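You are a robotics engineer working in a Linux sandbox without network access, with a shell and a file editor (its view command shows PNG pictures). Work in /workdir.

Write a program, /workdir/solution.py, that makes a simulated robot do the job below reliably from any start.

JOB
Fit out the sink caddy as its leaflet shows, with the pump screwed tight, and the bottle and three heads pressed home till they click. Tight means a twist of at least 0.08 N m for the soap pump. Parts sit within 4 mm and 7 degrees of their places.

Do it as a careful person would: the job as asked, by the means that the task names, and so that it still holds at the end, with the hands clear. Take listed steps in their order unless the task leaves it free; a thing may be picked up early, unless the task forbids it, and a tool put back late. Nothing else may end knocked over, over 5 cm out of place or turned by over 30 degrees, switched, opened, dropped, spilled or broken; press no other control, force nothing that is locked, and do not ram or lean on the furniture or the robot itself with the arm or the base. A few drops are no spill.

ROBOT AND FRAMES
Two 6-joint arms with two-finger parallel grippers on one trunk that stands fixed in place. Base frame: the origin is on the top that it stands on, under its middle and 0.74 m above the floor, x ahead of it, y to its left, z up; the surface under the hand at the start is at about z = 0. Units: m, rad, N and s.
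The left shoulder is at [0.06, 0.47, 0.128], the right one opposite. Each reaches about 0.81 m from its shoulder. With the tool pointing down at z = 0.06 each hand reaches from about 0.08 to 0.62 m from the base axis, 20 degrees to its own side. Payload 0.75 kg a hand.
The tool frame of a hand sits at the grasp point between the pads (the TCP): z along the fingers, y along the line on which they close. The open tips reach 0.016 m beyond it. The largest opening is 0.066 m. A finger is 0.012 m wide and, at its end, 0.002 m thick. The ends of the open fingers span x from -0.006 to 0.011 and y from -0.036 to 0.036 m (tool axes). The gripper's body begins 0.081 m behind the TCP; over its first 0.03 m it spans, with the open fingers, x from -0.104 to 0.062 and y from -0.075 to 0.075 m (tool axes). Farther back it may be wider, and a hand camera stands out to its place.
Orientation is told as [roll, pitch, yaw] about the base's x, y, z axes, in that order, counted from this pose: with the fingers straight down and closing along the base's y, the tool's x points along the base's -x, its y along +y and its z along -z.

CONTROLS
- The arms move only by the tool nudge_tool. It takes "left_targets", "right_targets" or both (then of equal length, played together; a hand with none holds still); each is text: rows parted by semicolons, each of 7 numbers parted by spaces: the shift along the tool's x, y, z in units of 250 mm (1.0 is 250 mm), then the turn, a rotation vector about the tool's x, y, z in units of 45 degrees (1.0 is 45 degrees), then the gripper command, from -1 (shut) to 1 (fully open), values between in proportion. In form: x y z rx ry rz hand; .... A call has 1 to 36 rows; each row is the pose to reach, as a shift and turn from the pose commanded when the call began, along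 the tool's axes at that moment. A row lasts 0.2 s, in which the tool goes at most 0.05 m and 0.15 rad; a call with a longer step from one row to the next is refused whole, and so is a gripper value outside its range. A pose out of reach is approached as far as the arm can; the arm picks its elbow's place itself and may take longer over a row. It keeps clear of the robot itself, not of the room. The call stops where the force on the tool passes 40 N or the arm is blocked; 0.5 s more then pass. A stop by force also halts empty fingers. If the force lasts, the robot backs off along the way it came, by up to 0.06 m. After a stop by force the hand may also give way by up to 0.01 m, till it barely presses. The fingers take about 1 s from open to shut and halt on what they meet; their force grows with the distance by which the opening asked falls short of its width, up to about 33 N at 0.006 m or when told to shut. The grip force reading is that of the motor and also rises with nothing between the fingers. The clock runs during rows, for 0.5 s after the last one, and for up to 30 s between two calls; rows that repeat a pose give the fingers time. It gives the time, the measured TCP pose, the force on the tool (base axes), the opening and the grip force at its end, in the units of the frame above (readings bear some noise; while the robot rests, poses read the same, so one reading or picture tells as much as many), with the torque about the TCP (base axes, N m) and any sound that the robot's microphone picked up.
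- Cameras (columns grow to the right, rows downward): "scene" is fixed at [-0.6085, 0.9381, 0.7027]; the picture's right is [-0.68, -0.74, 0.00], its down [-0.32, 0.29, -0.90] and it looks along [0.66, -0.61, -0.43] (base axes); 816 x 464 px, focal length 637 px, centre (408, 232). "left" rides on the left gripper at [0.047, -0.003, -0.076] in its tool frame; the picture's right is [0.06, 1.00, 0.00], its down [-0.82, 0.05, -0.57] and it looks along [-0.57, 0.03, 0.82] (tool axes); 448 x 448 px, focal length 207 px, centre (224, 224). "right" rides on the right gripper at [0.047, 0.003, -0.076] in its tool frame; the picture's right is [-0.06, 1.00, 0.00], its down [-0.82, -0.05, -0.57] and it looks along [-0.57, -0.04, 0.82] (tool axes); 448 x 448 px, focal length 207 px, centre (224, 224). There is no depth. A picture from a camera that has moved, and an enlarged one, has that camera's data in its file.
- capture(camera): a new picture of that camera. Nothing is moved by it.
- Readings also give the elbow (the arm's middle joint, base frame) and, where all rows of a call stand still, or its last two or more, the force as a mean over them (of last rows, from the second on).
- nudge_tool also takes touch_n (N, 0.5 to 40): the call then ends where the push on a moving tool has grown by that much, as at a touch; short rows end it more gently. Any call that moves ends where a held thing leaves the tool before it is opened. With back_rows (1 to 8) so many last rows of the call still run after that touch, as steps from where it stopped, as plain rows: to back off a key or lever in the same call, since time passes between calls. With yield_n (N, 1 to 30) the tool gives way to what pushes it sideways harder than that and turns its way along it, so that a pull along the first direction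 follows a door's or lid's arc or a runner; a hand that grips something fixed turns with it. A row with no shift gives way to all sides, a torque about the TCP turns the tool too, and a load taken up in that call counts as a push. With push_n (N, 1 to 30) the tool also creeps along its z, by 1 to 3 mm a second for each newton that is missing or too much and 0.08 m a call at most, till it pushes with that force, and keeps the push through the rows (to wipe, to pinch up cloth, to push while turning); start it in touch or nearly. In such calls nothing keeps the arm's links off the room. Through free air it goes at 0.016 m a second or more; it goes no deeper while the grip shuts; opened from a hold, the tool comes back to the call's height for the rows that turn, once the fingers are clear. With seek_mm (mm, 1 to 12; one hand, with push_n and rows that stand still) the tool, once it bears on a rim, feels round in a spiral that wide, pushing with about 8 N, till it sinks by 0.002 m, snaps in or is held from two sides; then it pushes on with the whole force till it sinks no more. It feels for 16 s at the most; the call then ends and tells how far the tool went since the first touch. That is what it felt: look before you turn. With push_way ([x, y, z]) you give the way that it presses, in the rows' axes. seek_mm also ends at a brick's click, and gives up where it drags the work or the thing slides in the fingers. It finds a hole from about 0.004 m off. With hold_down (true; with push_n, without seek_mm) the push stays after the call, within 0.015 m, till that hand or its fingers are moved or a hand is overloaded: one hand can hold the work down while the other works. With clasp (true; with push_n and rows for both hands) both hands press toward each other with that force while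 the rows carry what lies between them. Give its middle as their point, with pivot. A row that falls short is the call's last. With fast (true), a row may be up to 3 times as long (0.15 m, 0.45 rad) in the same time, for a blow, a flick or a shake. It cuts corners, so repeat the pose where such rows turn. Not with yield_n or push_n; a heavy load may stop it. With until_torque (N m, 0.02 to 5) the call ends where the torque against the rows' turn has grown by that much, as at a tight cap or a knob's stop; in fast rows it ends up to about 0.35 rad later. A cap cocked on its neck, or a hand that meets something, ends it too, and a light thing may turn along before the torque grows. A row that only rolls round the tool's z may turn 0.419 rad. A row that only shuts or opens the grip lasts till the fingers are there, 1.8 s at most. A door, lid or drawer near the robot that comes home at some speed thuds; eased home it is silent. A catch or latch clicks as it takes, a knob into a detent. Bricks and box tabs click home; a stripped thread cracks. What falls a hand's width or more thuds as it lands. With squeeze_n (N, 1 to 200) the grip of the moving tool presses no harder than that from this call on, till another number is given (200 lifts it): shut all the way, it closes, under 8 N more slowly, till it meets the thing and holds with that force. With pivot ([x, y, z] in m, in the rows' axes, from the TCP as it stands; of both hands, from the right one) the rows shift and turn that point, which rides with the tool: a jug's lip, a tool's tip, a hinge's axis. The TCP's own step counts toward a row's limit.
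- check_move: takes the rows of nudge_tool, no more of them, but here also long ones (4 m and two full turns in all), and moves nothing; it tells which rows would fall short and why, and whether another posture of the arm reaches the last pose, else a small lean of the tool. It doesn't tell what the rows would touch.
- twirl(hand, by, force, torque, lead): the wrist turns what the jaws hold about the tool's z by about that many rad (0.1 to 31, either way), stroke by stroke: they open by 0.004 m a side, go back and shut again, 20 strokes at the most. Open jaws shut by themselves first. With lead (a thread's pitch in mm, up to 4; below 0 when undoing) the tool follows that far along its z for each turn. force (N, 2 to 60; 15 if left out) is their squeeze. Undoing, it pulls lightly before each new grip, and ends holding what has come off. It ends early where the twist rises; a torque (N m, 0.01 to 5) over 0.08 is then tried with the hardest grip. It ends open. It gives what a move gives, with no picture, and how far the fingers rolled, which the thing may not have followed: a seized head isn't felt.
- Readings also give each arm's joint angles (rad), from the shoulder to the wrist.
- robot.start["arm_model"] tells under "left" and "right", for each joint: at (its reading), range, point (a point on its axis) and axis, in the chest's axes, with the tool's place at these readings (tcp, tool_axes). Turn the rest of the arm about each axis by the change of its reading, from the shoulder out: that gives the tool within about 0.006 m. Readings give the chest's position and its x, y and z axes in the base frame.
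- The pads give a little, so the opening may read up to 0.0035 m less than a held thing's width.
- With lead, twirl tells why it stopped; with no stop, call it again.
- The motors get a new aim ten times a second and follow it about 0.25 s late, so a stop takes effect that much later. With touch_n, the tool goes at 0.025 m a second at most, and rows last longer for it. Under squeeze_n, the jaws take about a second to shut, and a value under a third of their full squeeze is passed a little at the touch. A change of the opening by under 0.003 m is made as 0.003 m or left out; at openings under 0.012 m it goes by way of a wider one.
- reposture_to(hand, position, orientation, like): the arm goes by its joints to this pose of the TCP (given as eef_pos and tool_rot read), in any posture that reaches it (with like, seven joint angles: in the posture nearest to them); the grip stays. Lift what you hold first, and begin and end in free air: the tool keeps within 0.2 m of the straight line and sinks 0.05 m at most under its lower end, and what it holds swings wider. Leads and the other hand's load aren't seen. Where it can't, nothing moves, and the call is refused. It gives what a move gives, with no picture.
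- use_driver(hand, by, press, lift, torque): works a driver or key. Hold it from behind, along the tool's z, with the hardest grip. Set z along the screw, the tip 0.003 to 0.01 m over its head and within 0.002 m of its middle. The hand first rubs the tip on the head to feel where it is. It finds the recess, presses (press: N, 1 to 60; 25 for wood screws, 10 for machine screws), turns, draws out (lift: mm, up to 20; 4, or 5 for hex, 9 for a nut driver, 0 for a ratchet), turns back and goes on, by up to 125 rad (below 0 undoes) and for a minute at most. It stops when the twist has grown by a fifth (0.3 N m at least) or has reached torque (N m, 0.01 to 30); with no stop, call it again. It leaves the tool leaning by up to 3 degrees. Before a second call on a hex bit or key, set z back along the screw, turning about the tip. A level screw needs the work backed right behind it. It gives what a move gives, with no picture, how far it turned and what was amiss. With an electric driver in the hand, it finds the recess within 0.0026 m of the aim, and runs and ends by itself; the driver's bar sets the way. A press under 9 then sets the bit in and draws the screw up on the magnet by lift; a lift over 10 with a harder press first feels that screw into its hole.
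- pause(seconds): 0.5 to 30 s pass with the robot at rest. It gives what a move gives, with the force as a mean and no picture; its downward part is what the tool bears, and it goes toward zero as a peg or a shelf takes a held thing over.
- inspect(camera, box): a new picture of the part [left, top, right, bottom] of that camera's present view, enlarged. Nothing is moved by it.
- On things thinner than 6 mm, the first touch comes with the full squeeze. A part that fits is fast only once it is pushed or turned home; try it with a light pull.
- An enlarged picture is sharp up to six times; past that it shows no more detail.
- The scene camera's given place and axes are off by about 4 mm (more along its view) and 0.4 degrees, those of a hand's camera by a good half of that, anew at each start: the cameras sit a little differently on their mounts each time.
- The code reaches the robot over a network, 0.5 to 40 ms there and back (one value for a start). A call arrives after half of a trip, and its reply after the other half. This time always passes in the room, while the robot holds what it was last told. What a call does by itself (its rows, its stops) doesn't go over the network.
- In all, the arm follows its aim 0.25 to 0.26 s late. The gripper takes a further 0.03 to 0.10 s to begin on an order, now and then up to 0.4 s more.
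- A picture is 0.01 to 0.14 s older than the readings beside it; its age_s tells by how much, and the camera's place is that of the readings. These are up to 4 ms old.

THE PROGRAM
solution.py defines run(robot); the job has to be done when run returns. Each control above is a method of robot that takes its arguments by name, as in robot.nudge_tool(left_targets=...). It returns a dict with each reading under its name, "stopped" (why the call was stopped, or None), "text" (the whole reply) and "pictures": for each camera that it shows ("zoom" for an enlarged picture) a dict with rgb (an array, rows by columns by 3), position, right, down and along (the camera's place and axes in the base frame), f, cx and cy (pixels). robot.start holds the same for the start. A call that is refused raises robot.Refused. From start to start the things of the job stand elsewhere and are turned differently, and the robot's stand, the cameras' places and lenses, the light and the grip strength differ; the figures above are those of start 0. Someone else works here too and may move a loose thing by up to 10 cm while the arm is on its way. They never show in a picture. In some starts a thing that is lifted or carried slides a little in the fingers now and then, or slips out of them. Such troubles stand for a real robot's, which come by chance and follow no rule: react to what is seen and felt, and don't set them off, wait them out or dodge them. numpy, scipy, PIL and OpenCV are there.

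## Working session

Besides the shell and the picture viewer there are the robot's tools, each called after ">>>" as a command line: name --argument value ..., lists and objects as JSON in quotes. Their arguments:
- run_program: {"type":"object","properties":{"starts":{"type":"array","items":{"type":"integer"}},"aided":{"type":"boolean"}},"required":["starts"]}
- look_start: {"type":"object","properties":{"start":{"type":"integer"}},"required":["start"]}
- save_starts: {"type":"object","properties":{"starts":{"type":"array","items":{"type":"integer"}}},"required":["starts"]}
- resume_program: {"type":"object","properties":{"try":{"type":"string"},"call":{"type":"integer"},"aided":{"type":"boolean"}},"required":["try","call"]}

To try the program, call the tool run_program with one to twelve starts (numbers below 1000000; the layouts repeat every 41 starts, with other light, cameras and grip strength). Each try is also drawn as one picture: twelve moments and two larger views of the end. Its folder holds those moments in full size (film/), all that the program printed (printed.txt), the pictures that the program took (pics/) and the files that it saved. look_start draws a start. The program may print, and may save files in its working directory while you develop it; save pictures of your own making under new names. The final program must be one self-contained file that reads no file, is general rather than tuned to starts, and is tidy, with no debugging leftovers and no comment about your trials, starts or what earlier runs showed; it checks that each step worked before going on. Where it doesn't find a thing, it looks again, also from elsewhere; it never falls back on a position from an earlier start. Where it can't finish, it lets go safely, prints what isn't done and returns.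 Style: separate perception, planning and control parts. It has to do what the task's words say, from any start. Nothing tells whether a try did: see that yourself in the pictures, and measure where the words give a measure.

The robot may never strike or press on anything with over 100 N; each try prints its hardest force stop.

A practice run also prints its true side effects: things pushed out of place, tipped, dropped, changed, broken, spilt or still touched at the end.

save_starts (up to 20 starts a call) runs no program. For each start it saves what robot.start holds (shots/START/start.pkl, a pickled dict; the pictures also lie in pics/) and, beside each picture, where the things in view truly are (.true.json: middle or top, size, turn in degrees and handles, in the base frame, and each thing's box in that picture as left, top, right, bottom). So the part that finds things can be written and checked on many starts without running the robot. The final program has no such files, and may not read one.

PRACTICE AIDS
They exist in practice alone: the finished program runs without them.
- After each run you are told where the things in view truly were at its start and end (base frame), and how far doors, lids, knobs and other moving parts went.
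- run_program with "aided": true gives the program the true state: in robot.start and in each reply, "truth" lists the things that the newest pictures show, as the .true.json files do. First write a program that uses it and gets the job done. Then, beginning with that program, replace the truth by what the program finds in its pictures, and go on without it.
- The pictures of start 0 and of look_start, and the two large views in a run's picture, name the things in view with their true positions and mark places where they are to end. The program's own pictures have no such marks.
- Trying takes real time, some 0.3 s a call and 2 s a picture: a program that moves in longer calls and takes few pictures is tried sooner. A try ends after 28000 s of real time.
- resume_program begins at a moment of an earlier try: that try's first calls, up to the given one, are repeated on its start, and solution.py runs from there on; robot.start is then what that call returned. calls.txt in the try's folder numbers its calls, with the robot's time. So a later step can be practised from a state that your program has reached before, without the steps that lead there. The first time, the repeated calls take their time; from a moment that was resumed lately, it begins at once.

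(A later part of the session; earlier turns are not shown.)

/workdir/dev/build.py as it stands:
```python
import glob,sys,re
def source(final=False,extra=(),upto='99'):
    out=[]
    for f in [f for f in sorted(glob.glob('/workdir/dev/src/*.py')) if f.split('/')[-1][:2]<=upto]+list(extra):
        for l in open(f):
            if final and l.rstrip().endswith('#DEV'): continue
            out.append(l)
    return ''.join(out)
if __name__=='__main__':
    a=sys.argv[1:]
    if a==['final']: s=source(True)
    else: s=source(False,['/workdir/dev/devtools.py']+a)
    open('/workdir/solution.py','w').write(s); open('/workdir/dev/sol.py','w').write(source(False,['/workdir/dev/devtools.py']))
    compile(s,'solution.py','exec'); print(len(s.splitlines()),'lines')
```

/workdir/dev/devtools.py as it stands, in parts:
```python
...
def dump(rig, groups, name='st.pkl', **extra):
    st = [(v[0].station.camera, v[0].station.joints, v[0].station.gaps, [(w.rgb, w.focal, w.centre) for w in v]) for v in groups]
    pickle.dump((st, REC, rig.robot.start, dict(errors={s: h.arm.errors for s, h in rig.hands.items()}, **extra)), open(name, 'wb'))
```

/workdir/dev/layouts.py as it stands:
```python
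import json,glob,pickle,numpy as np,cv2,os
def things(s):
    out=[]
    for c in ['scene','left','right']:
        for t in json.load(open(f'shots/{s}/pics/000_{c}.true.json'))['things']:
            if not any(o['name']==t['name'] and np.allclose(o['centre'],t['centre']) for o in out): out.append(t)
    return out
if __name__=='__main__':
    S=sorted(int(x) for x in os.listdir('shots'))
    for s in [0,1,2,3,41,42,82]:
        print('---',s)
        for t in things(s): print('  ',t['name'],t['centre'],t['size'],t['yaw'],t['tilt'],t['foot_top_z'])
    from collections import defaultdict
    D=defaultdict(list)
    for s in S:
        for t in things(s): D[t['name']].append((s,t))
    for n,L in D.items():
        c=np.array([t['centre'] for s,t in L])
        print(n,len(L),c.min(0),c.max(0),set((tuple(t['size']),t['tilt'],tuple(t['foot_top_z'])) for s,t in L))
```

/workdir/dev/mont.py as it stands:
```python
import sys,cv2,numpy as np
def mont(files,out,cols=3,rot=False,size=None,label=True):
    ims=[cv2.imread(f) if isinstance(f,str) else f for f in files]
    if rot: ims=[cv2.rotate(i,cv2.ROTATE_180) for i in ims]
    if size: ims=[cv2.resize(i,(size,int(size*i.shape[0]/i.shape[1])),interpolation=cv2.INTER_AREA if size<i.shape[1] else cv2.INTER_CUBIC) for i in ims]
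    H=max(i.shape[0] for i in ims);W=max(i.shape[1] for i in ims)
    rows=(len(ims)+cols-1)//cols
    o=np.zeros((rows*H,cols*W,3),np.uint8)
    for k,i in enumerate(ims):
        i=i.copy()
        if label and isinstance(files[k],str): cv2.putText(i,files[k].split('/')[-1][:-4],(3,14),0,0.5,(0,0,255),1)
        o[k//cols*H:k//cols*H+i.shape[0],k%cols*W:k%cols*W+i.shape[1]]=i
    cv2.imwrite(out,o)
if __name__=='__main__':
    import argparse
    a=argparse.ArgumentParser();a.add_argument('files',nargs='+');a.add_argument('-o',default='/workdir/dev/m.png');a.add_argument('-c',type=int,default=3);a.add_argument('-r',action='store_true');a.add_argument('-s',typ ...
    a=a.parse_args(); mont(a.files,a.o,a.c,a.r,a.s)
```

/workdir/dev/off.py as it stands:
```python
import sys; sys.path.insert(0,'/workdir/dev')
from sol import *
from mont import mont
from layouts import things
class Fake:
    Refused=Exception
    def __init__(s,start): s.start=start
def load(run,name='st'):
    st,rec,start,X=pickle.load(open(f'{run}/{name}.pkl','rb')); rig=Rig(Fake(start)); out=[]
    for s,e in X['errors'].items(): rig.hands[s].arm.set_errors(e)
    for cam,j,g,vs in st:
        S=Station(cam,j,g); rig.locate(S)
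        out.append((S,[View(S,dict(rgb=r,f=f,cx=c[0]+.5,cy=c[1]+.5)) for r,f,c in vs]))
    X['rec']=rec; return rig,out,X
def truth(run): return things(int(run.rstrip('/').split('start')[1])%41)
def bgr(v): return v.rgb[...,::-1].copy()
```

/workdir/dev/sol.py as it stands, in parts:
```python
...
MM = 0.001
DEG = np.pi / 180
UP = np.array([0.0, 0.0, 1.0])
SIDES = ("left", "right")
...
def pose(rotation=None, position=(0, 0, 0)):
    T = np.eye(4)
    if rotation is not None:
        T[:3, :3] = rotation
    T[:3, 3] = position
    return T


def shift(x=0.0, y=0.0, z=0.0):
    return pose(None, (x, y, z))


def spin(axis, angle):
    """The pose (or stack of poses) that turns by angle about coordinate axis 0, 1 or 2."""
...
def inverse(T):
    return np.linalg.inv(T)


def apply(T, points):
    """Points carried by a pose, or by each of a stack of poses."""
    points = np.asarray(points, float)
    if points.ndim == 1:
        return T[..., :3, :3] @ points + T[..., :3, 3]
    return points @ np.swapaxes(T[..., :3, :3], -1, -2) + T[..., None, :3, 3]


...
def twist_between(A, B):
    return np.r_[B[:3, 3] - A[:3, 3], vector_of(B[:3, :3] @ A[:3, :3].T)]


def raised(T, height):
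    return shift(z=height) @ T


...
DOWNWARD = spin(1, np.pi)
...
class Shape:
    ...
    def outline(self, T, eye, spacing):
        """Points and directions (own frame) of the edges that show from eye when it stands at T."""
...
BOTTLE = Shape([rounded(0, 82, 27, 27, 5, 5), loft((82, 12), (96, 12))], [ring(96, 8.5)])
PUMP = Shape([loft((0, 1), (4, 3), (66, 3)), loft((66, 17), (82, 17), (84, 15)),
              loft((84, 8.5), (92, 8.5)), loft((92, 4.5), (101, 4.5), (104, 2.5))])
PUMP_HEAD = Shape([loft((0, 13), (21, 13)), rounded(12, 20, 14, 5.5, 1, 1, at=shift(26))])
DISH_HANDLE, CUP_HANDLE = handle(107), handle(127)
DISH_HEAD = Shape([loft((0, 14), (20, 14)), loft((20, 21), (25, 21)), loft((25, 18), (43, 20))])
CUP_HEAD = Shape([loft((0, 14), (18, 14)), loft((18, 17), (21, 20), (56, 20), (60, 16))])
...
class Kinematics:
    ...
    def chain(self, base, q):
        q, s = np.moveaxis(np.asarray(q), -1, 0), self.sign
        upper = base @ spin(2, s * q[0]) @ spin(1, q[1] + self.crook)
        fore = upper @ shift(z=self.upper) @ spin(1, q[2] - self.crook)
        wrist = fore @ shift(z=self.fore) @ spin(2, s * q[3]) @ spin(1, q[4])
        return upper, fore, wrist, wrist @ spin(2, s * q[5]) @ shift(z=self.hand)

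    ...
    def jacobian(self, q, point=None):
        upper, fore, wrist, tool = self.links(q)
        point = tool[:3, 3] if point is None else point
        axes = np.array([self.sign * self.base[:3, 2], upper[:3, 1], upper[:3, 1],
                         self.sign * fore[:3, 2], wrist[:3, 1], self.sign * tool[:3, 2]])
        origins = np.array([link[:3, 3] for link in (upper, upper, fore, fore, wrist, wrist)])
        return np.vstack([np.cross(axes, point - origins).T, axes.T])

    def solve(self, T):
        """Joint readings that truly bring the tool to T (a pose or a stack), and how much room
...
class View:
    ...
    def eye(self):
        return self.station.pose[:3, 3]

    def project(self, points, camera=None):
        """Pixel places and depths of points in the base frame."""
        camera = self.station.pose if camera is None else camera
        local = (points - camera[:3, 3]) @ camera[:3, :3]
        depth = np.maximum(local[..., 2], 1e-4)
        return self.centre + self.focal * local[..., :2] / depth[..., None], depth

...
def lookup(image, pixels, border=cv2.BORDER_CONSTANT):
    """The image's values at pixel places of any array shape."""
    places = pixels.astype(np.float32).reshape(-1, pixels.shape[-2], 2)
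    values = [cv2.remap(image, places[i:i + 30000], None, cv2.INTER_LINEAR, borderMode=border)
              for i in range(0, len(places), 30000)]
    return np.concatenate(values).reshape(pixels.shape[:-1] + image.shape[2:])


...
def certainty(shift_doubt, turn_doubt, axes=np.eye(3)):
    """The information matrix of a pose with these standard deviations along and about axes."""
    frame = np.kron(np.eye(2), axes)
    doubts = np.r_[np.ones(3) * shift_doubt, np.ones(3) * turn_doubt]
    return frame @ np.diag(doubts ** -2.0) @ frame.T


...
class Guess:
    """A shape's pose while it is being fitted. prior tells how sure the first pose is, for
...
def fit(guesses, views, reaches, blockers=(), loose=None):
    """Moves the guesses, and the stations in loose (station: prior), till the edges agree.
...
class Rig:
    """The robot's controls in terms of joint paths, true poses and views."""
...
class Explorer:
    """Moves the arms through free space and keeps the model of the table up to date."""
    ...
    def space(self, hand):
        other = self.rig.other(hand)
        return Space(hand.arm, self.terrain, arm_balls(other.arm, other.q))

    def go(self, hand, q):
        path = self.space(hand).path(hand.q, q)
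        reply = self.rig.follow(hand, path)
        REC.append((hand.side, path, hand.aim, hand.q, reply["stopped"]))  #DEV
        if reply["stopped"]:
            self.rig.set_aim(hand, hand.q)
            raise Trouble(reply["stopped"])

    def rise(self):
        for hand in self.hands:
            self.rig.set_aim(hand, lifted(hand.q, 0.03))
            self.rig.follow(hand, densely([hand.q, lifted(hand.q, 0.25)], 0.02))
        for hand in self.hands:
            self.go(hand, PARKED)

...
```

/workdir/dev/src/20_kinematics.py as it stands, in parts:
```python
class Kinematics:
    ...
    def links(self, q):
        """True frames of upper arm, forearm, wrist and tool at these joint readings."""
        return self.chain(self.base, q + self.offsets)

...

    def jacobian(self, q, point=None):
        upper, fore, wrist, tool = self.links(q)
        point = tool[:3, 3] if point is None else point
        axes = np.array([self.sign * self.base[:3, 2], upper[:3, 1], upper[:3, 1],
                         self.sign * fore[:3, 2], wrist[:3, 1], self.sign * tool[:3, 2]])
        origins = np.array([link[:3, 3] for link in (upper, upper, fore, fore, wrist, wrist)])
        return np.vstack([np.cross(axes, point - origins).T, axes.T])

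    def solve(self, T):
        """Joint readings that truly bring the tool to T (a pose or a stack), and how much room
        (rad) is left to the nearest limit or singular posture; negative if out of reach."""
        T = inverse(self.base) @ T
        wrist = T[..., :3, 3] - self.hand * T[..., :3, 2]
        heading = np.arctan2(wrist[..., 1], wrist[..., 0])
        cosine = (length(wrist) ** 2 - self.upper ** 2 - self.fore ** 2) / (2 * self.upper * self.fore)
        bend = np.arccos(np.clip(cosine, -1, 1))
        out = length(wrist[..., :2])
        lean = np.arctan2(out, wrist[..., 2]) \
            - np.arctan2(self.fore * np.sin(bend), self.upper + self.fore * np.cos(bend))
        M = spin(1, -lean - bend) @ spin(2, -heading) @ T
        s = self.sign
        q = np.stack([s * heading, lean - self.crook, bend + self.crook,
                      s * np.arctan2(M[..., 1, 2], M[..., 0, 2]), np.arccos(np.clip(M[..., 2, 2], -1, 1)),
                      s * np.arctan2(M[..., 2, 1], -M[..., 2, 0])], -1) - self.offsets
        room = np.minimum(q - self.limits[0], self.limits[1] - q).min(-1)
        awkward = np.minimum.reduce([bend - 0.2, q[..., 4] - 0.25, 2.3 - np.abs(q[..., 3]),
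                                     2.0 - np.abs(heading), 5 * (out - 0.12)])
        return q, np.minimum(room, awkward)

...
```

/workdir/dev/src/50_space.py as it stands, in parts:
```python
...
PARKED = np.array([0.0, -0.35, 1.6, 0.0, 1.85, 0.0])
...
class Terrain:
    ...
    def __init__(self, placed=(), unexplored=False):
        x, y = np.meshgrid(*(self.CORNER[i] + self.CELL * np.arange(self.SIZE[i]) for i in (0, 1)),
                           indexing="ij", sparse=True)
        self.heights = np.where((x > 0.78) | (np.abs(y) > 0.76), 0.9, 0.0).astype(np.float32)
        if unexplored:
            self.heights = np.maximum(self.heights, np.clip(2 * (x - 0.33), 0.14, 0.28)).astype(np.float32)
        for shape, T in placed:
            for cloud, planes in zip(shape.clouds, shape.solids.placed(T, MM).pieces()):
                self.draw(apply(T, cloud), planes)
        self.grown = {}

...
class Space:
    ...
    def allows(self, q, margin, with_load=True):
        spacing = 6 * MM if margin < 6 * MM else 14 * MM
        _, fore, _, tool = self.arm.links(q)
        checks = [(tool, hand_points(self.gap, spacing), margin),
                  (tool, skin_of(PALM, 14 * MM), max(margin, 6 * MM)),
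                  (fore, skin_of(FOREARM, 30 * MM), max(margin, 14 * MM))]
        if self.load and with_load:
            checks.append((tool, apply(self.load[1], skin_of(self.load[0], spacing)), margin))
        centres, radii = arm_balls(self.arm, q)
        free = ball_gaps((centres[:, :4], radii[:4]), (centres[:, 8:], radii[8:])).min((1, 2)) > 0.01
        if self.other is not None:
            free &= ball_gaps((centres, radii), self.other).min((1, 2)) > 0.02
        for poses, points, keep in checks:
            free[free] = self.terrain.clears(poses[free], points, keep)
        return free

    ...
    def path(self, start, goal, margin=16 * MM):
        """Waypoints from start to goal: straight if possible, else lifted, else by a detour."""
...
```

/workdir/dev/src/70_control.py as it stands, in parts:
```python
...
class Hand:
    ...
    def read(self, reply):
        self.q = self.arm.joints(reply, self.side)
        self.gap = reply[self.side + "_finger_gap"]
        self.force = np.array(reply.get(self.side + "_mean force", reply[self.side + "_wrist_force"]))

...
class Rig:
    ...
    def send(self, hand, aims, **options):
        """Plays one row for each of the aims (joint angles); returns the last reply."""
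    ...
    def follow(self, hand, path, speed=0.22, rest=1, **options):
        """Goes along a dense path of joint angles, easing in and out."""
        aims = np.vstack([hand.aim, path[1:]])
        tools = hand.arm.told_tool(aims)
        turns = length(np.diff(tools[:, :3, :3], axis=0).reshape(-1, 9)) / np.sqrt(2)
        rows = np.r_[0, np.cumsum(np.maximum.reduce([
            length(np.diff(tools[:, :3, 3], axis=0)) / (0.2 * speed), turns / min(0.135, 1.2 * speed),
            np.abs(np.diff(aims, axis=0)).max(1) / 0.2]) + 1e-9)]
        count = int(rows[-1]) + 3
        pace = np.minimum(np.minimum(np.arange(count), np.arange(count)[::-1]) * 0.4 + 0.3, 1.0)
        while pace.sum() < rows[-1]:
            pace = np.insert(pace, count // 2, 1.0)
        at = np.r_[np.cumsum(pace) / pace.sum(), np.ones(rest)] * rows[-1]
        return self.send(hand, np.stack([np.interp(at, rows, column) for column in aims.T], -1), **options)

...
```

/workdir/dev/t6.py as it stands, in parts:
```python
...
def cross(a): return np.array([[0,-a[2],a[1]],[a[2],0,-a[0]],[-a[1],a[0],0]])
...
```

View /workdir/dev/m.png

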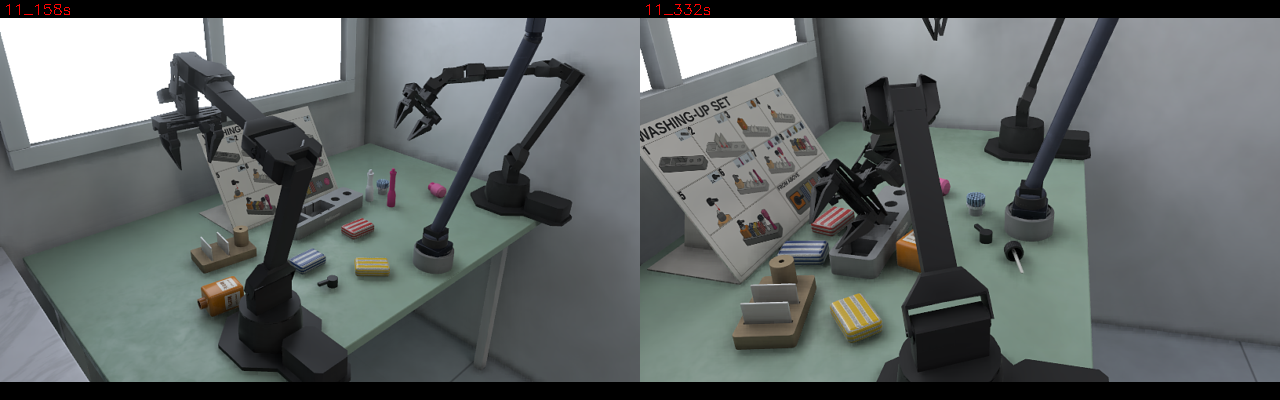

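```bash
cd /workdir; cat > dev/t11.py <<'E'
from off import *
D=[]
for run,nm in (('runs/014_start12','close'),('runs/014_start21','st'),('runs/013_start0',None),('runs/013_start7',None)):
    if nm:
        rig,st,X=load(run,nm)
        for side,p,aim,q,stop in X['rec']:
            if stop: continue
            d=np.zeros(6)
            for j in range(6):
                k=np.flatnonzero(np.abs(p[:,j]-p[-1,j])>0.03); d[j]=np.sign(p[-1,j]-p[k[-1],j]) if len(k) else 0
            D.append((run+side,side,aim,q,d,rig.hands[side].arm))
def feats(arm,q):
    up,fo,wr,to=arm.chain(arm.told_base,q); J=arm.jacobian(q)
    ax=J[3:].T; o=np.array([l[:3,3] for l in (up,up,fo,fo,wr,wr)])
    ms=[(0.8,apply(up,[0,0,.2]),1),(0.35,apply(fo,[0,0,.09]),2),(0.4,apply(fo,[0,0,.24]),3),(0.9,apply(to,[-0.012,0,-0.12]),5)]
    return np.array([sum(ax[j]@np.cross(x-o[j],[0,0,-9.81*m]) for m,x,k in ms if k>=j) for j in range(6)])
print(len(D))
for key in sorted(set(d[0] for d in D))+['all']:
  E=[d for d in D if key in(d[0],'all')]; print(key,len(E))
  tau=np.array([feats(d[5],d[3]) for d in E]); e=np.array([d[3]-d[2] for d in E])*1e3; s=np.array([d[4] for d in E])
  for j in range(6):
    k=s[:,j]!=0; A=np.c_[np.ones(len(E)),tau[:,j],s[:,j],s[:,j]*np.abs(tau[:,j])][k]
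    x=np.linalg.solve(A.T@A+np.diag([.3,.05,.01,.05]),A.T@e[k,j])
    if key=='all' or j in(1,2): print('  ',j,x,'res %.1f'%(e[k,j]-A@x).std(),'tau',tau[:,j].min().round(1),tau[:,j].max().round(1))
E
python3 dev/t11.py
```

```text
134
runs/014_start12left 45
   1 [ 3.14  2.11 -1.69 -1.62] res 3.1 tau 1.7 9.4
   2 [-1.49  2.65 -0.21 -2.36] res 4.8 tau 1.6 4.4
runs/014_start12right 49
   1 [-0.33  2.52 -5.4  -0.87] res 3.9 tau 1.2 8.9
   2 [ 0.29  2.07 -1.6  -1.2 ] res 5.6 tau 1.7 4.4
runs/014_start21left 20
   1 [-0.15  2.53 -3.33 -1.24] res 2.4 tau 1.0 8.6
   2 [-4.97  3.51 27.29 -8.64] res 4.5 tau 3.4 4.3
runs/014_start21right 20
   1 [-0.31  2.55 -1.53 -1.57] res 3.1 tau 1.9 9.1
   2 [ 4.36  0.97  2.76 -2.73] res 5.9 tau 3.4 4.2
all 134
   0 [ 0.08 -7.42 -2.03  4.8 ] res 2.9 tau -0.1 0.0
   1 [ 0.99  2.36 -2.95 -1.33] res 3.5 tau 1.0 9.4
   2 [-0.9   2.43 -0.58 -1.77] res 5.5 tau 1.6 4.4
   3 [-1.42 13.65 -1.9   1.35] res 3.8 tau -0.6 0.7
   4 [-0.11  5.06 -3.09  3.47] res 3.3 tau -0.6 0.5
   5 [ 0.09  7.87 -2.72  3.45] res 5.1 tau -0.1 0.1
```

```bash
cd /workdir; python3 - <<'E'
s=open('dev/src/20_kinematics.py').read()
old=s[s.index("    def jacobian(self"):s.index("    def solve(self")]
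new='''    def axes(self, q):
        """The six joints' directions and a point on each."""
        upper, fore, wrist, tool = self.links(q)
        waist = self.sign * self.base[:3, 2] + np.zeros_like(tool[..., :3, 2])
        ways = [waist, upper[..., :3, 1], upper[..., :3, 1], self.sign * fore[..., :3, 2], wrist[..., :3, 1],
                self.sign * tool[..., :3, 2]]
        return np.stack(ways, -2), np.stack([T[..., :3, 3] for T in (upper, upper, fore, fore, wrist, wrist)], -2)

    def jacobian(self, q, point=None):
        ways, origins = self.axes(q)
        point = self.tool(q)[:3, 3] if point is None else point
        return np.vstack([np.cross(ways, point - origins).T, ways.T])

    def droop(self, q):
        """How far each joint sags off its command, and how far friction lets it lag either way."""
        upper, fore, _, tool = self.links(q)
        ways, origins = self.axes(q)
        masses = ((0.8, apply(upper, 0.2 * UP), 2), (0.75, apply(fore, 0.17 * UP), 3),
                  (0.9, apply(tool, [-0.012, 0, -0.12]), 6))
        torque = sum(np.sum(ways * np.cross(point[..., None, :] - origins, -9.81 * mass * UP), -1)
                     * (np.arange(6) < borne) for mass, point, borne in masses)
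        return (torque * [0, 2.5, 2.2, 13, 5, 0] * 1e-3,
                (np.abs(torque) * [0, 1.3, 1.8, 0, 0, 0] + [2.2, 3.0, 0.6, 3.5, 3.5, 3.0]) * 1e-3)

'''
s=s.replace(old,new)
s=s.replace("2.0 - np.abs(heading), 5 * (out - 0.12)])","2.0 - np.abs(heading), 5 * (out - 0.12), lean + 0.45])")
open('dev/src/20_kinematics.py','w').write(s)
s=open('dev/src/50_space.py').read()
s=s.replace("        if self.other is not None:\n","        free &= np.abs(centres[:, 4, 1]) < 0.585\n        if self.other is not None:\n")
s=s.replace("(x > 0.78) | (np.abs(y) > 0.76)","(x > 0.78) | (y > 0.74) | (y < -0.69)")
open('dev/src/50_space.py','w').write(s)
s=open('dev/src/70_control.py').read()
s=s.replace("        aims = np.vstack([hand.aim, path[1:]])\n","""        sag, lag = hand.arm.droop(path)
        ahead = np.clip((path - path[0]) / 0.02, -1, 1)
        for k in range(1, len(path)):
            ahead[k] = np.clip(ahead[k - 1] + (path[k] - path[k - 1]) / 0.01, -1, 1)
        aims = np.vstack([hand.aim, (path - sag + 0.8 * lag * ahead)[1:]])
""").replace("ahead = np.clip((path - path[0]) / 0.02, -1, 1)","ahead = np.zeros_like(path)")
open('dev/src/70_control.py','w').write(s)
E
cat > dev/x3.py <<'E'


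def run(robot):
    cv2.setNumThreads(1); ex = Explorer(robot); rig = ex.rig; ex.rise(); rng = np.random.default_rng(1); out = []
    for h in ex.hands:
        sg = 1 if h.side == 'left' else -1
        for k in range(7):
            while True:
                T = shift(rng.uniform(0.12, 0.33), sg * rng.uniform(-0.08, 0.35), 0.25) @ spin(2, rng.uniform(-3, 3)) @ spin(1, rng.choice([0, 0.6])) @ DOWNWARD
                q, room = h.arm.solve(np.array([T, raised(T, -0.05)]))
                if room.min() > 0.1 and ex.space(h).allows(q, 0.02).all(): break
            ex.go(h, q[0]); aim0 = h.aim
            def note(tag, qt, r): out.append((h.side, k, tag, qt, h.aim, h.q, r[h.side + '_wrist_force'], r[h.side + '_wrist_torque'], r.get(h.side + '_mean force')))
            note('go', q[0], rig.send(h, np.array([h.aim] * 3)))
            z = 0
            for dz in (-0.02, -0.005, -0.003, -0.003, 0, 0, 0, -0.003, -0.003, 0, 0):
                z += dz; qt = h.arm.solve(raised(T, z))[0]; e = qt - h.q; sag, lag = h.arm.droop(qt)
                state = np.clip((h.aim - h.q + sag) / lag, -1, 1)
                act = np.abs(e) > np.array([.8, .8, 1, 2, 2, 4]) * 1e-3
                aim = h.aim + act * (e + lag * (np.sign(e) - state) * 0.8)
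                n = 2 if abs(dz) < 0.01 else 4
                note('step%g' % dz, qt, rig.send(h, np.linspace(h.aim, aim, n + 1)[1:]))
        ex.go(h, PARKED)
    pickle.dump((out, robot.start), open('servo.pkl', 'wb'))
E
python3 dev/build.py dev/x3.py
```

```text
1216 lines
```

>>> run_program --starts '[0,4]'

```text
start 0: the program ran to its end; ended at 259 s after 192 calls; force stops 0; side effects: none; picture: runs/015_start0/film.png
truly, at the start (base frame, m): sink caddy middle [0.373, 0.043, 0.021], turned -85.0 degrees; caddy divider middle [0.391, 0.422, 0.032], turned -98.0 degrees; caddy divider middle [0.385, 0.378, 0.032], turned -98.0 degrees; washing-up pad middle [0.208, 0.243, 0.013], turned -88.0 degrees; washing-up pad middle [0.08, 0.143, 0.013], turned -88.0 degrees; washing-up pad middle [0.239, 0.026, 0.013], turned 166.0 degrees; dish brush handle middle [0.36, -0.154, 0.054], turned -66.0 degrees; cup brush handle middle [0.287, -0.175, 0.064], turned -64.0 degrees; dish soap bottle middle [0.212, 0.497, 0.027], turned 81.0 degrees; soap pump middle [0.276, 0.289, 0.017], turned -80.0 degrees; pump head middle [0.106, 0.269, 0.011], turned 79.0 degrees; dish brush head middle [0.368, -0.226, 0.022], turned -173.0 degrees; cup brush head middle [0.237, -0.346, 0.02], turned -19.0 degrees; caddy leaflet middle [0.559, 0.087, 0.133], turned -88.0 degrees; packing block middle [0.385, 0.378, 0.034], turned -98.0 degrees
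truly, at the end (base frame, m): sink caddy middle [0.373, 0.043, 0.021], turned -85.0 degrees; caddy divider middle [0.391, 0.422, 0.032], turned -98.0 degrees; caddy divider middle [0.385, 0.378, 0.032], turned -98.0 degrees; washing-up pad middle [0.208, 0.243, 0.013], turned -88.0 degrees; washing-up pad middle [0.08, 0.143, 0.013], turned -88.0 degrees; washing-up pad middle [0.239, 0.026, 0.013], turned 166.0 degrees; dish brush handle middle [0.36, -0.154, 0.054], turned -66.0 degrees; cup brush handle middle [0.287, -0.175, 0.064], turned -64.0 degrees; dish soap bottle middle [0.212, 0.497, 0.027], turned 81.0 degrees; soap pump middle [0.276, 0.289, 0.017], turned -80.0 degrees; pump head middle [0.106, 0.269, 0.011], turned 79.0 degrees; dish brush head middle [0.368, -0.226, 0.022], turned -173.0 degrees; cup brush head middle [0.237, -0.346, 0.02], turned -19.0 degrees; packing block middle [0.385, 0.378, 0.034], turned -98.0 degrees

start 4: the program ran to its end; ended at 254 s after 192 calls; force stops 0; side effects: none; picture: runs/015_start4/film.png
truly, at the start (base frame, m): sink caddy middle [0.244, 0.101, 0.021], turned 90.0 degrees; caddy divider middle [0.462, 0.402, 0.032], turned -87.0 degrees; caddy divider middle [0.465, 0.357, 0.032], turned -87.0 degrees; washing-up pad middle [0.25, 0.399, 0.013], turned 66.0 degrees; washing-up pad middle [0.005, 0.113, 0.013], turned 107.0 degrees; washing-up pad middle [0.127, 0.303, 0.013], turned 36.0 degrees; dish brush handle middle [0.387, -0.2, 0.054], turned -80.0 degrees; cup brush handle middle [0.411, -0.268, 0.064], turned -55.0 degrees; dish soap bottle middle [0.117, 0.059, 0.027], turned 136.0 degrees; soap pump middle [0.378, 0.17, 0.017], turned 42.0 degrees; pump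 head middle [0.135, -0.168, 0.011], turned 147.0 degrees; cup brush head middle [0.273, -0.09, 0.02], turned -5.0 degrees; packing block middle [0.465, 0.357, 0.034], turned -87.0 degrees; caddy leaflet middle [0.569, 0.025, 0.133], turned -89.0 degrees
truly, at the end (base frame, m): sink caddy middle [0.244, 0.101, 0.021], turned 90.0 degrees; caddy divider middle [0.462, 0.402, 0.032], turned -87.0 degrees; caddy divider middle [0.465, 0.357, 0.032], turned -87.0 degrees; washing-up pad middle [0.25, 0.399, 0.013], turned 66.0 degrees; washing-up pad middle [0.005, 0.113, 0.013], turned 107.0 degrees; washing-up pad middle [0.127, 0.303, 0.013], turned 36.0 degrees; dish brush handle middle [0.387, -0.2, 0.054], turned -80.0 degrees; cup brush handle middle [0.411, -0.268, 0.064], turned -55.0 degrees; dish soap bottle middle [0.117, 0.059, 0.027], turned 136.0 degrees; soap pump middle [0.378, 0.17, 0.017], turned 42.0 degrees; pump head middle [0.135, -0.168, 0.011], turned 147.0 degrees; dish brush head middle [0.003, -0.228, 0.022], turned 25.0 degrees; cup brush head middle [0.273, -0.09, 0.02], turned -5.0 degrees; packing block middle [0.465, 0.357, 0.034], turned -87.0 degrees
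```

```bash
cd /workdir; cat > dev/t12.py <<'E'
from off import *
for run in sys.argv[1:]:
    out,start=pickle.load(open(run+'/servo.pkl','rb')); rig=Rig(Fake(start))
    E=np.array([twist_between(rig.hands[o[0]].arm.tool(o[3]),rig.hands[o[0]].arm.tool(o[5])) for o in out]).reshape(14,12,6)*1e3
    print('lat rms by step',np.sqrt((E[...,:2]**2).sum(-1).mean(0))); print('z',np.sqrt((E[...,2]**2).mean(0)))
    Q=np.array([o[5]-o[3] for o in out]).reshape(14,12,6)*1e3; print(np.sqrt((Q**2).mean(0)).T)
    for side in SIDES:
        O=[o for o in out if o[0]==side]; arm=rig.hands[side].arm
        tau=np.array([arm.jacobian(o[5]).T@np.r_[o[6],o[7]] for o in O]); d=np.array([o[4]-o[5] for o in O]); g=np.repeat(np.arange(7),12)
        for j in range(6):
            a=d[:,j]-np.array([d[g==k,j].mean() for k in g]); b=tau[:,j]-np.array([tau[g==k,j].mean() for k in g]); print('K%d %.0f (%.2f)'%(j,a@b/(a@a),np.corrcoef(a,b)[0,1]),end=' ')
        print()
for o in out[12:36]: print(o[2],'err',(o[5]-o[3])*1e3,'lead',(o[4]-o[5])*1e3)
E
python3 dev/t12.py runs/015_start0 runs/015_start4
```

```text
lat rms by step [1.05 0.81 0.83 0.6  0.7  0.66 0.81 0.72 0.74 0.68 0.74 1.07]
z [0.96 1.53 0.95 0.88 0.85 0.98 0.8  0.79 0.9  0.75 1.27 0.63]
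[[2.13 2.13 2.05 1.45 1.4  1.74 1.21 1.47 1.64 1.02 1.81 2.51]
 [3.19 2.48 2.42 2.32 1.83 2.1  2.52 1.71 1.9  2.39 2.33 2.39]
 [5.01 4.29 3.42 3.69 2.21 3.08 3.45 1.93 3.72 3.4  2.86 2.89]
 [1.75 1.46 1.82 1.7  1.79 1.66 1.87 2.13 2.53 2.66 2.64 2.47]
 [3.78 4.26 3.37 3.43 2.35 3.67 1.89 1.77 4.14 3.56 3.14 3.28]
 [3.04 3.76 4.33 3.66 2.82 3.46 3.22 3.28 2.42 3.4  2.82 3.29]]
K0 -23 (-0.21) K1 -14 (-0.39) K2 -67 (-0.71) K3 -11 (-0.23) K4 17 (0.20) K5 -1 (-0.14) 
K0 -4 (-0.07) K1 -12 (-0.50) K2 -65 (-0.77) K3 -8 (-0.19) K4 37 (0.46) K5 -0 (-0.06) 
lat rms by step [0.88 1.09 0.68 0.65 0.64 0.78 0.9  0.81 1.18 0.87 0.74 0.8 ]
z [0.94 1.42 0.91 0.81 0.92 1.2  0.94 0.66 1.32 0.64 1.18 0.75]
[[1.51 1.32 1.79 1.56 1.79 1.61 1.56 1.95 2.06 2.21 1.85 2.  ]
 [3.05 3.67 2.77 2.67 2.58 2.99 3.39 2.15 2.63 2.69 2.05 2.04]
 [3.   4.76 2.39 3.77 3.02 4.19 3.29 1.69 4.94 2.85 3.35 2.21]
 [2.43 1.61 2.14 1.76 2.06 2.27 2.31 2.09 2.48 2.7  2.1  3.12]
 [2.4  2.82 3.19 4.8  3.01 3.96 2.7  1.86 3.16 2.5  3.57 3.13]
 [3.69 3.01 3.61 2.07 3.04 3.42 3.24 2.91 3.09 3.18 2.99 3.17]]
K0 -11 (-0.15) K1 -11 (-0.27) K2 -72 (-0.89) K3 -5 (-0.10) K4 43 (0.46) K5 0 (0.10) 
K0 -8 (-0.12) K1 -10 (-0.37) K2 -68 (-0.85) K3 -5 (-0.14) K4 33 (0.48) K5 1 (0.15) 
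go err [ 1.94 -1.73  6.69 -0.78 -3.42  8.88] lead [ -0.18  -3.04 -21.12  -5.97   0.92 -11.28]
step-0.02 err [  2.33   0.96 -11.21  -0.6    1.7   -8.29] lead [-4.13 -3.89  2.03 -0.93 -4.04  1.82]
step-0.005 err [-1.8   0.47  0.98  0.79 -2.29 -5.16] lead [-2.33 -3.58  1.05 -2.4  -1.76  7.92]
step-0.003 err [-2.19  0.22  1.41  0.84 -1.97  0.46] lead [ 3.38 -3.27 -0.36 -2.43 -0.89  7.47]
step-0.003 err [-1.93  1.73 -3.74  1.18  2.27  0.28] lead [ 5.31 -4.72  3.38 -2.7  -4.94  7.19]
step0 err [ 2.27  1.98  2.98  1.3  -3.16  7.44] lead [  3.04 -20.32   0.4   -2.82  -1.78   0.03]
step0 err [2.41 1.44 3.32 1.57 2.37 1.72] lead [ -2.89 -22.9  -14.8   -3.09   0.38  -4.11]
step0 err [-1.62 -1.49 -1.4   3.03  2.13 -0.87] lead [ -1.27 -21.41 -14.18  -4.55  -4.55  -1.53]
step-0.003 err [ 0.58 -4.28  0.37 -2.31 -5.12  5.53] lead [ 0.92 -2.34 -3.94 -4.52  0.56 -3.43]
step-0.003 err [ 1.25 -2.49  2.03 -1.02 -2.84 -1.94] lead [ 0.25  0.15 -3.55 -0.2   0.47 -1.42]
step0 err [ 0.83  4.79 -0.41 -0.22  4.18 -3.75] lead [ -2.54  -4.65 -12.88  -1.    -0.97   0.39]
step0 err [-0.13  4.41 -2.52  1.97  2.   -6.07] lead [ -2.42 -22.76 -10.77  -3.19  -4.68   2.71]
go err [-0.85 -1.88 -2.08  6.31 -3.72 -5.83] lead [ -0.91 -18.03 -13.64  -2.24  -0.51   8.23]
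step-0.02 err [-1.42 -3.52 -4.3   1.73  2.83  2.68] lead [ 3.   -2.44  0.72  1.63 -6.86  0.74]
step-0.005 err [-2.31 -0.05  1.57  4.4   3.32 -4.59] lead [  5.31  -2.39  -0.85  -4.23 -10.18   2.34]
step-0.003 err [ 1.53  0.92  2.49 -3.5  -7.05 -2.33] lead [ 3.78 -3.31 -3.35 -0.73 -3.13  3.14]
step-0.003 err [ 1.83 -0.93  0.63  3.07 -3.2   1.46] lead [-1.57 -2.98 -2.15  0.59 -1.36  2.46]
step0 err [-1.25  1.27  1.68  1.36 -0.69 -0.52] lead [-0.82 -4.24 -3.19 -3.03  2.1   4.44]
step0 err [-0.93  0.69  1.19 -2.89  2.27  2.65] lead [  2.53 -19.06 -15.57   1.21  -0.87   1.27]
step0 err [-1.3   0.92 -0.5   0.68 -0.55  1.95] lead [  3.83 -19.29 -16.35   3.36  -3.55   1.97]
step-0.003 err [-0.39 -1.14 -4.77 -1.04  0.07  0.8 ] lead [  4.22 -18.84   0.65   2.99  -4.7   -2.8 ]
step-0.003 err [ 2.13 -3.01  3.31  0.48 -4.71 -3.34] lead [ 1.7  -3.14 -2.66  3.92 -0.16  0.38]
step0 err [ 0.66  2.1  -0.01 -0.07  6.62 -1.98] lead [ -2.08  -5.11 -14.21   4.47  -4.98  -0.98]
step0 err [-3.17  2.17 -0.75  1.9   0.16 -3.89] lead [  1.75 -20.73 -13.48   2.5   -5.14   0.93]
```

```bash
cd /workdir
python3 - <<'E'
import sys; sys.path.insert(0,'dev')
from off import *
rig,st,X=load('runs/014_start12','close'); N=X['names']; print(list(enumerate(N))[::4])
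sel=[i for i,n in enumerate(N) if n in('soap pump','dish soap bottle','cup brush head','pump head','dish brush head','cup brush handle','dish brush handle')]
print([N[i] for i in sel[::4]])
mont([bgr(st[i][1][0]) for i in sel],'dev/m.png',8,False,220)
E
```

```text
[(0, 'washing-up pad'), (4, 'soap pump'), (8, 'washing-up pad'), (12, 'caddy divider'), (16, 'packing block'), (20, 'washing-up pad'), (24, 'cup brush handle'), (28, 'dish brush handle'), (32, 'dish brush head'), (36, 'pump head'), (40, 'cup brush head'), (44, 'caddy leaflet'), (48, 'dish soap bottle')]
['soap pump', 'cup brush handle', 'dish brush handle', 'dish brush head', 'pump head', 'cup brush head', 'dish soap bottle']
```

View /workdir/dev/m.png

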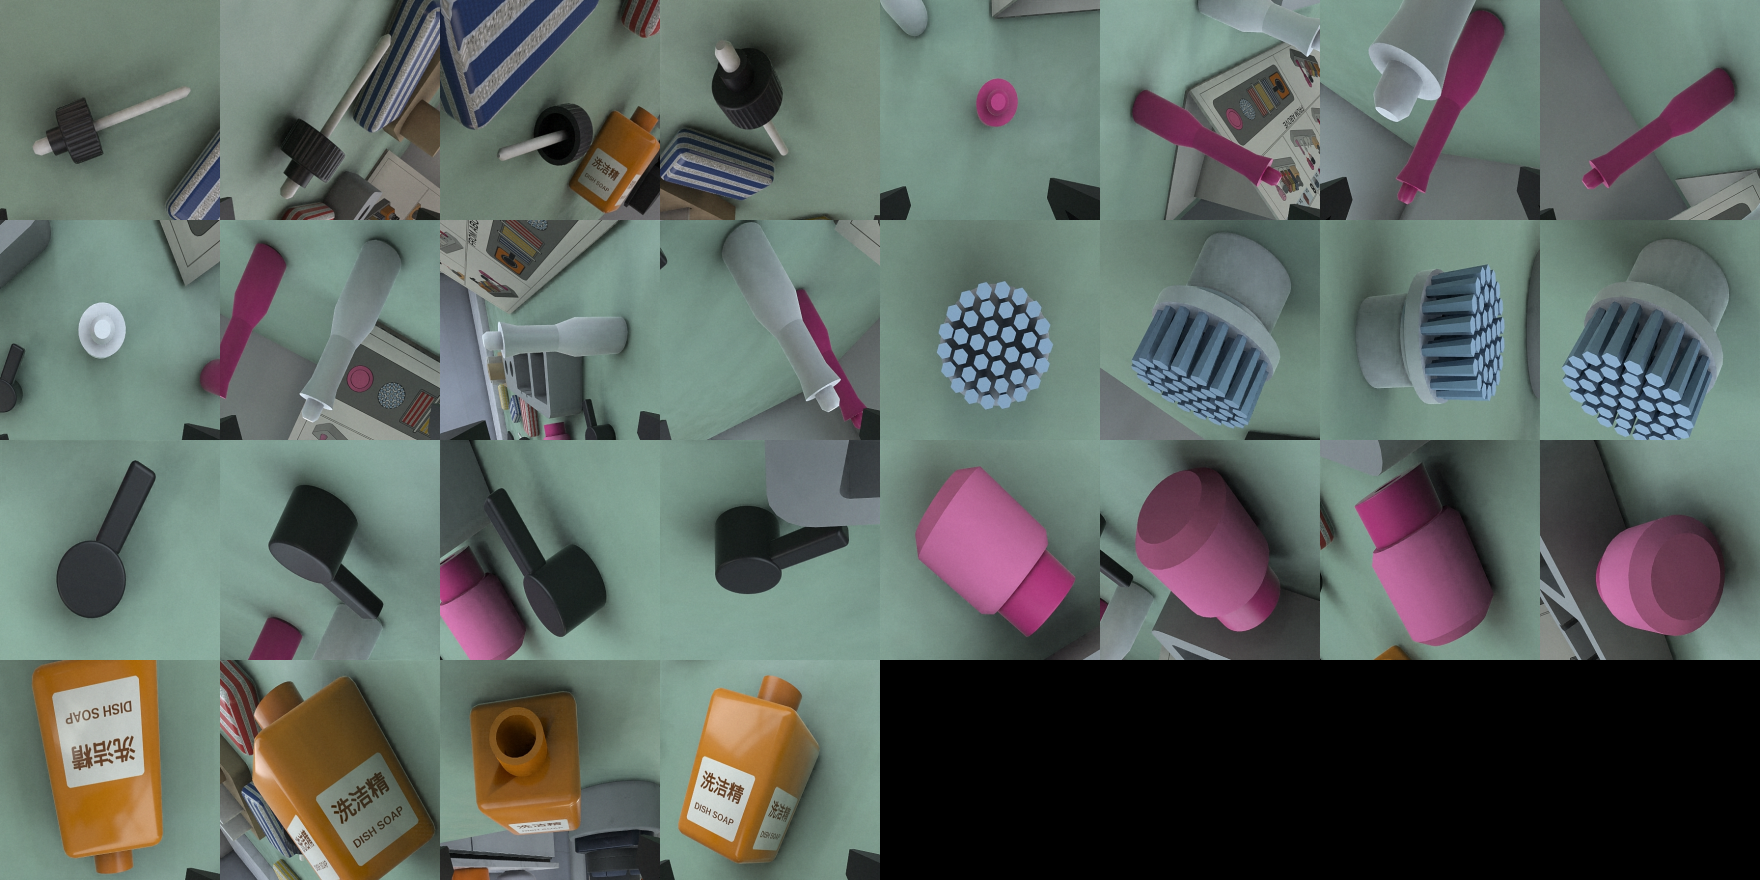

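```bash
cd /workdir; cat > dev/meas.py <<'E'
from off import *
def rect(view,T,zr,xr,k=7,shape=None,face=None,plane=0):
    """picture mapped on the plane through T's z axis that faces the eye (columns: z, rows: across)"""
    e=apply(inverse(T),view.eye); a=np.arctan2(e[1],e[0]) if face is None else face; F=T@spin(2,a)
    z=np.arange(zr[0]*k,zr[1]*k)/k; y=np.arange(-xr*k,xr*k)/k
    P=np.stack(np.broadcast_arrays(plane+0.,y[:,None],z),-1)*MM
    im=lookup(view.rgb,view.project(apply(F,P.reshape(-1,3)).reshape(P.shape))[0])[...,::-1].astype('f4'); im=np.clip(255*(im/np.percentile(im,99))**0.7,0,255).astype('u1').copy()
    ov=im.copy()
    for v in range(zr[0]//5*5,zr[1],5): cv2.line(ov,((v-zr[0])*k,0),((v-zr[0])*k,999),(0,0,0) if v%10 else (255,0,0),1)
    for v in range(-(xr//5)*5,xr,5): cv2.line(ov,(0,(v+xr)*k),(9999,(v+xr)*k),(0,0,0) if v%10 else (255,0,0),1)
    im=cv2.addWeighted(im,.75,ov,.25,0)
    for v in range(0,zr[1],10): cv2.putText(im,str(v),((v-zr[0])*k-6,10),0,.35,(0,0,0),1)
    if shape:
        p=apply(inverse(F)@T,shape.outline(T,view.eye,1*MM)[0]); ee=apply(inverse(F),view.eye); p=ee+(p-ee)*((plane*MM-ee[0])/(p[:,0]-ee[0]))[:,None]
        for a_,b_ in p[:,[2,1]]/MM: cv2.circle(im,(int((a_-zr[0])*k*16),int((b_+xr)*k*16)),12,(0,255,255),-1,cv2.LINE_AA,4)
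    return im
def lying(h): return shift(z=h*MM)@spin(1,np.pi/2)
def locate(shape,views,c,rests,free=1.5):
    best=None
    for rest in rests:
        T=rest.copy(); T[:2,3]+=np.array(c[:2])-apply(T,shape.centre)[:2]
        g=Guess(shape,T,certainty((.01,.01,free*MM),(.01,.01,.1))); fit([g],views,np.array([8,5,3,2,1.5,1])*MM)
        if best is None or g.support>best.support: best=g
    print('support %.2f'%best.support,apply(best.pose,shape.centre)*1e3,best.pose[:3,2]); return best.pose
def stack(ims):
    W=max(i.shape[1] for i in ims); cv2.imwrite('/workdir/dev/m.png',np.vstack([np.pad(i,((0,3),(0,W-i.shape[1]),(0,0))) for i in ims]))
def row(ims):
    H=max(i.shape[0] for i in ims); return np.hstack([np.pad(i,((0,H-i.shape[0]),(0,3),(0,0))) for i in ims])
rig,st,X=load('runs/014_start12','close'); N=X['names']; TT={t['name']:t for t in truth('runs/014_start12')}
V=lambda n:[st[i][1][0] for i in range(len(N)) if N[i]==n]
E
python3 - <<'E'
import sys; sys.path.insert(0,'dev')
from meas import *
ims=[]
t=TT['soap pump']; v=V('soap pump'); T=locate(PUMP,v,t['centre'],[spin(2,(t['yaw']+a)*DEG)@lying(17) for a in(0,90,180,270)]); ims.append(row([rect(v[0],T,(-5,110),21,shape=PUMP),rect(v[1],T,(-5,110),21,shape=PUMP)]))
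t=TT['cup brush handle']; v=V(t['name']); T=locate(CUP_HANDLE,v,t['centre'],[np.eye(4)]); a=rect(v[3],T,(-8,133),17,6,shape=CUP_HANDLE)
t=TT['dish brush handle']; v=V(t['name']); T=locate(DISH_HANDLE,v,t['centre'],[np.eye(4)]); ims.append(row([a,rect(v[1],T,(-8,113),17,6,shape=DISH_HANDLE)]))
t=TT['cup brush head']; v=V(t['name']); T=locate(CUP_HEAD,v,t['centre'],[spin(2,(t['yaw']+a)*DEG)@lying(20) for a in(0,90,180,270)]); a=rect(v[0],T,(-5,65),24,shape=CUP_HEAD)
t=TT['dish brush head']; v=V(t['name']); T=locate(DISH_HEAD,v,t['centre'],[np.eye(4)]); b=rect(v[2],T,(-12,56),24,shape=DISH_HEAD)
t=TT['pump head']; v=V(t['name']); T=locate(PUMP_HEAD,v,t['centre'],[spin(2,(t['yaw']+a)*DEG) for a in(0,90,180,270)]); ims.append(row([a,b,rect(v[2],T,(-10,30),42,4,shape=PUMP_HEAD),rect(v[0],T@shift(z=.02)@spin(1,np.pi/2),(-17,45),24,shape=None,face=np.pi)]))
t=TT['dish soap bottle']; v=V(t['name']); T=locate(BOTTLE,v,t['centre'],[spin(2,(t['yaw']+a)*DEG)@lying(27) for a in(0,90,180,270)]); ims.append(row([rect(v[0],T,(-8,102),33,6,shape=BOTTLE),rect(v[3],T,(-15,110),42,5,shape=BOTTLE)]))
stack(ims)
E
```

```text
support 0.72 [235.46 152.35  18.89] [-0.13 -0.99 -0.  ]
support 0.88 [ 521.18 -320.06   63.51] [0. 0. 1.]
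support 0.89 [ 455.38 -245.49   53.61] [0.01 0.01 1.  ]
support 0.75 [ 326.7  -132.9    20.79] [-0.95 -0.31  0.01]
support 0.81 [ 143.63 -248.14   23.94] [-0.03  0.    1.  ]
support 0.87 [ 377.75 -229.86   10.73] [0. 0. 1.]
support 0.98 [171.59  -5.61  27.79] [ 0.91 -0.41  0.  ]
```

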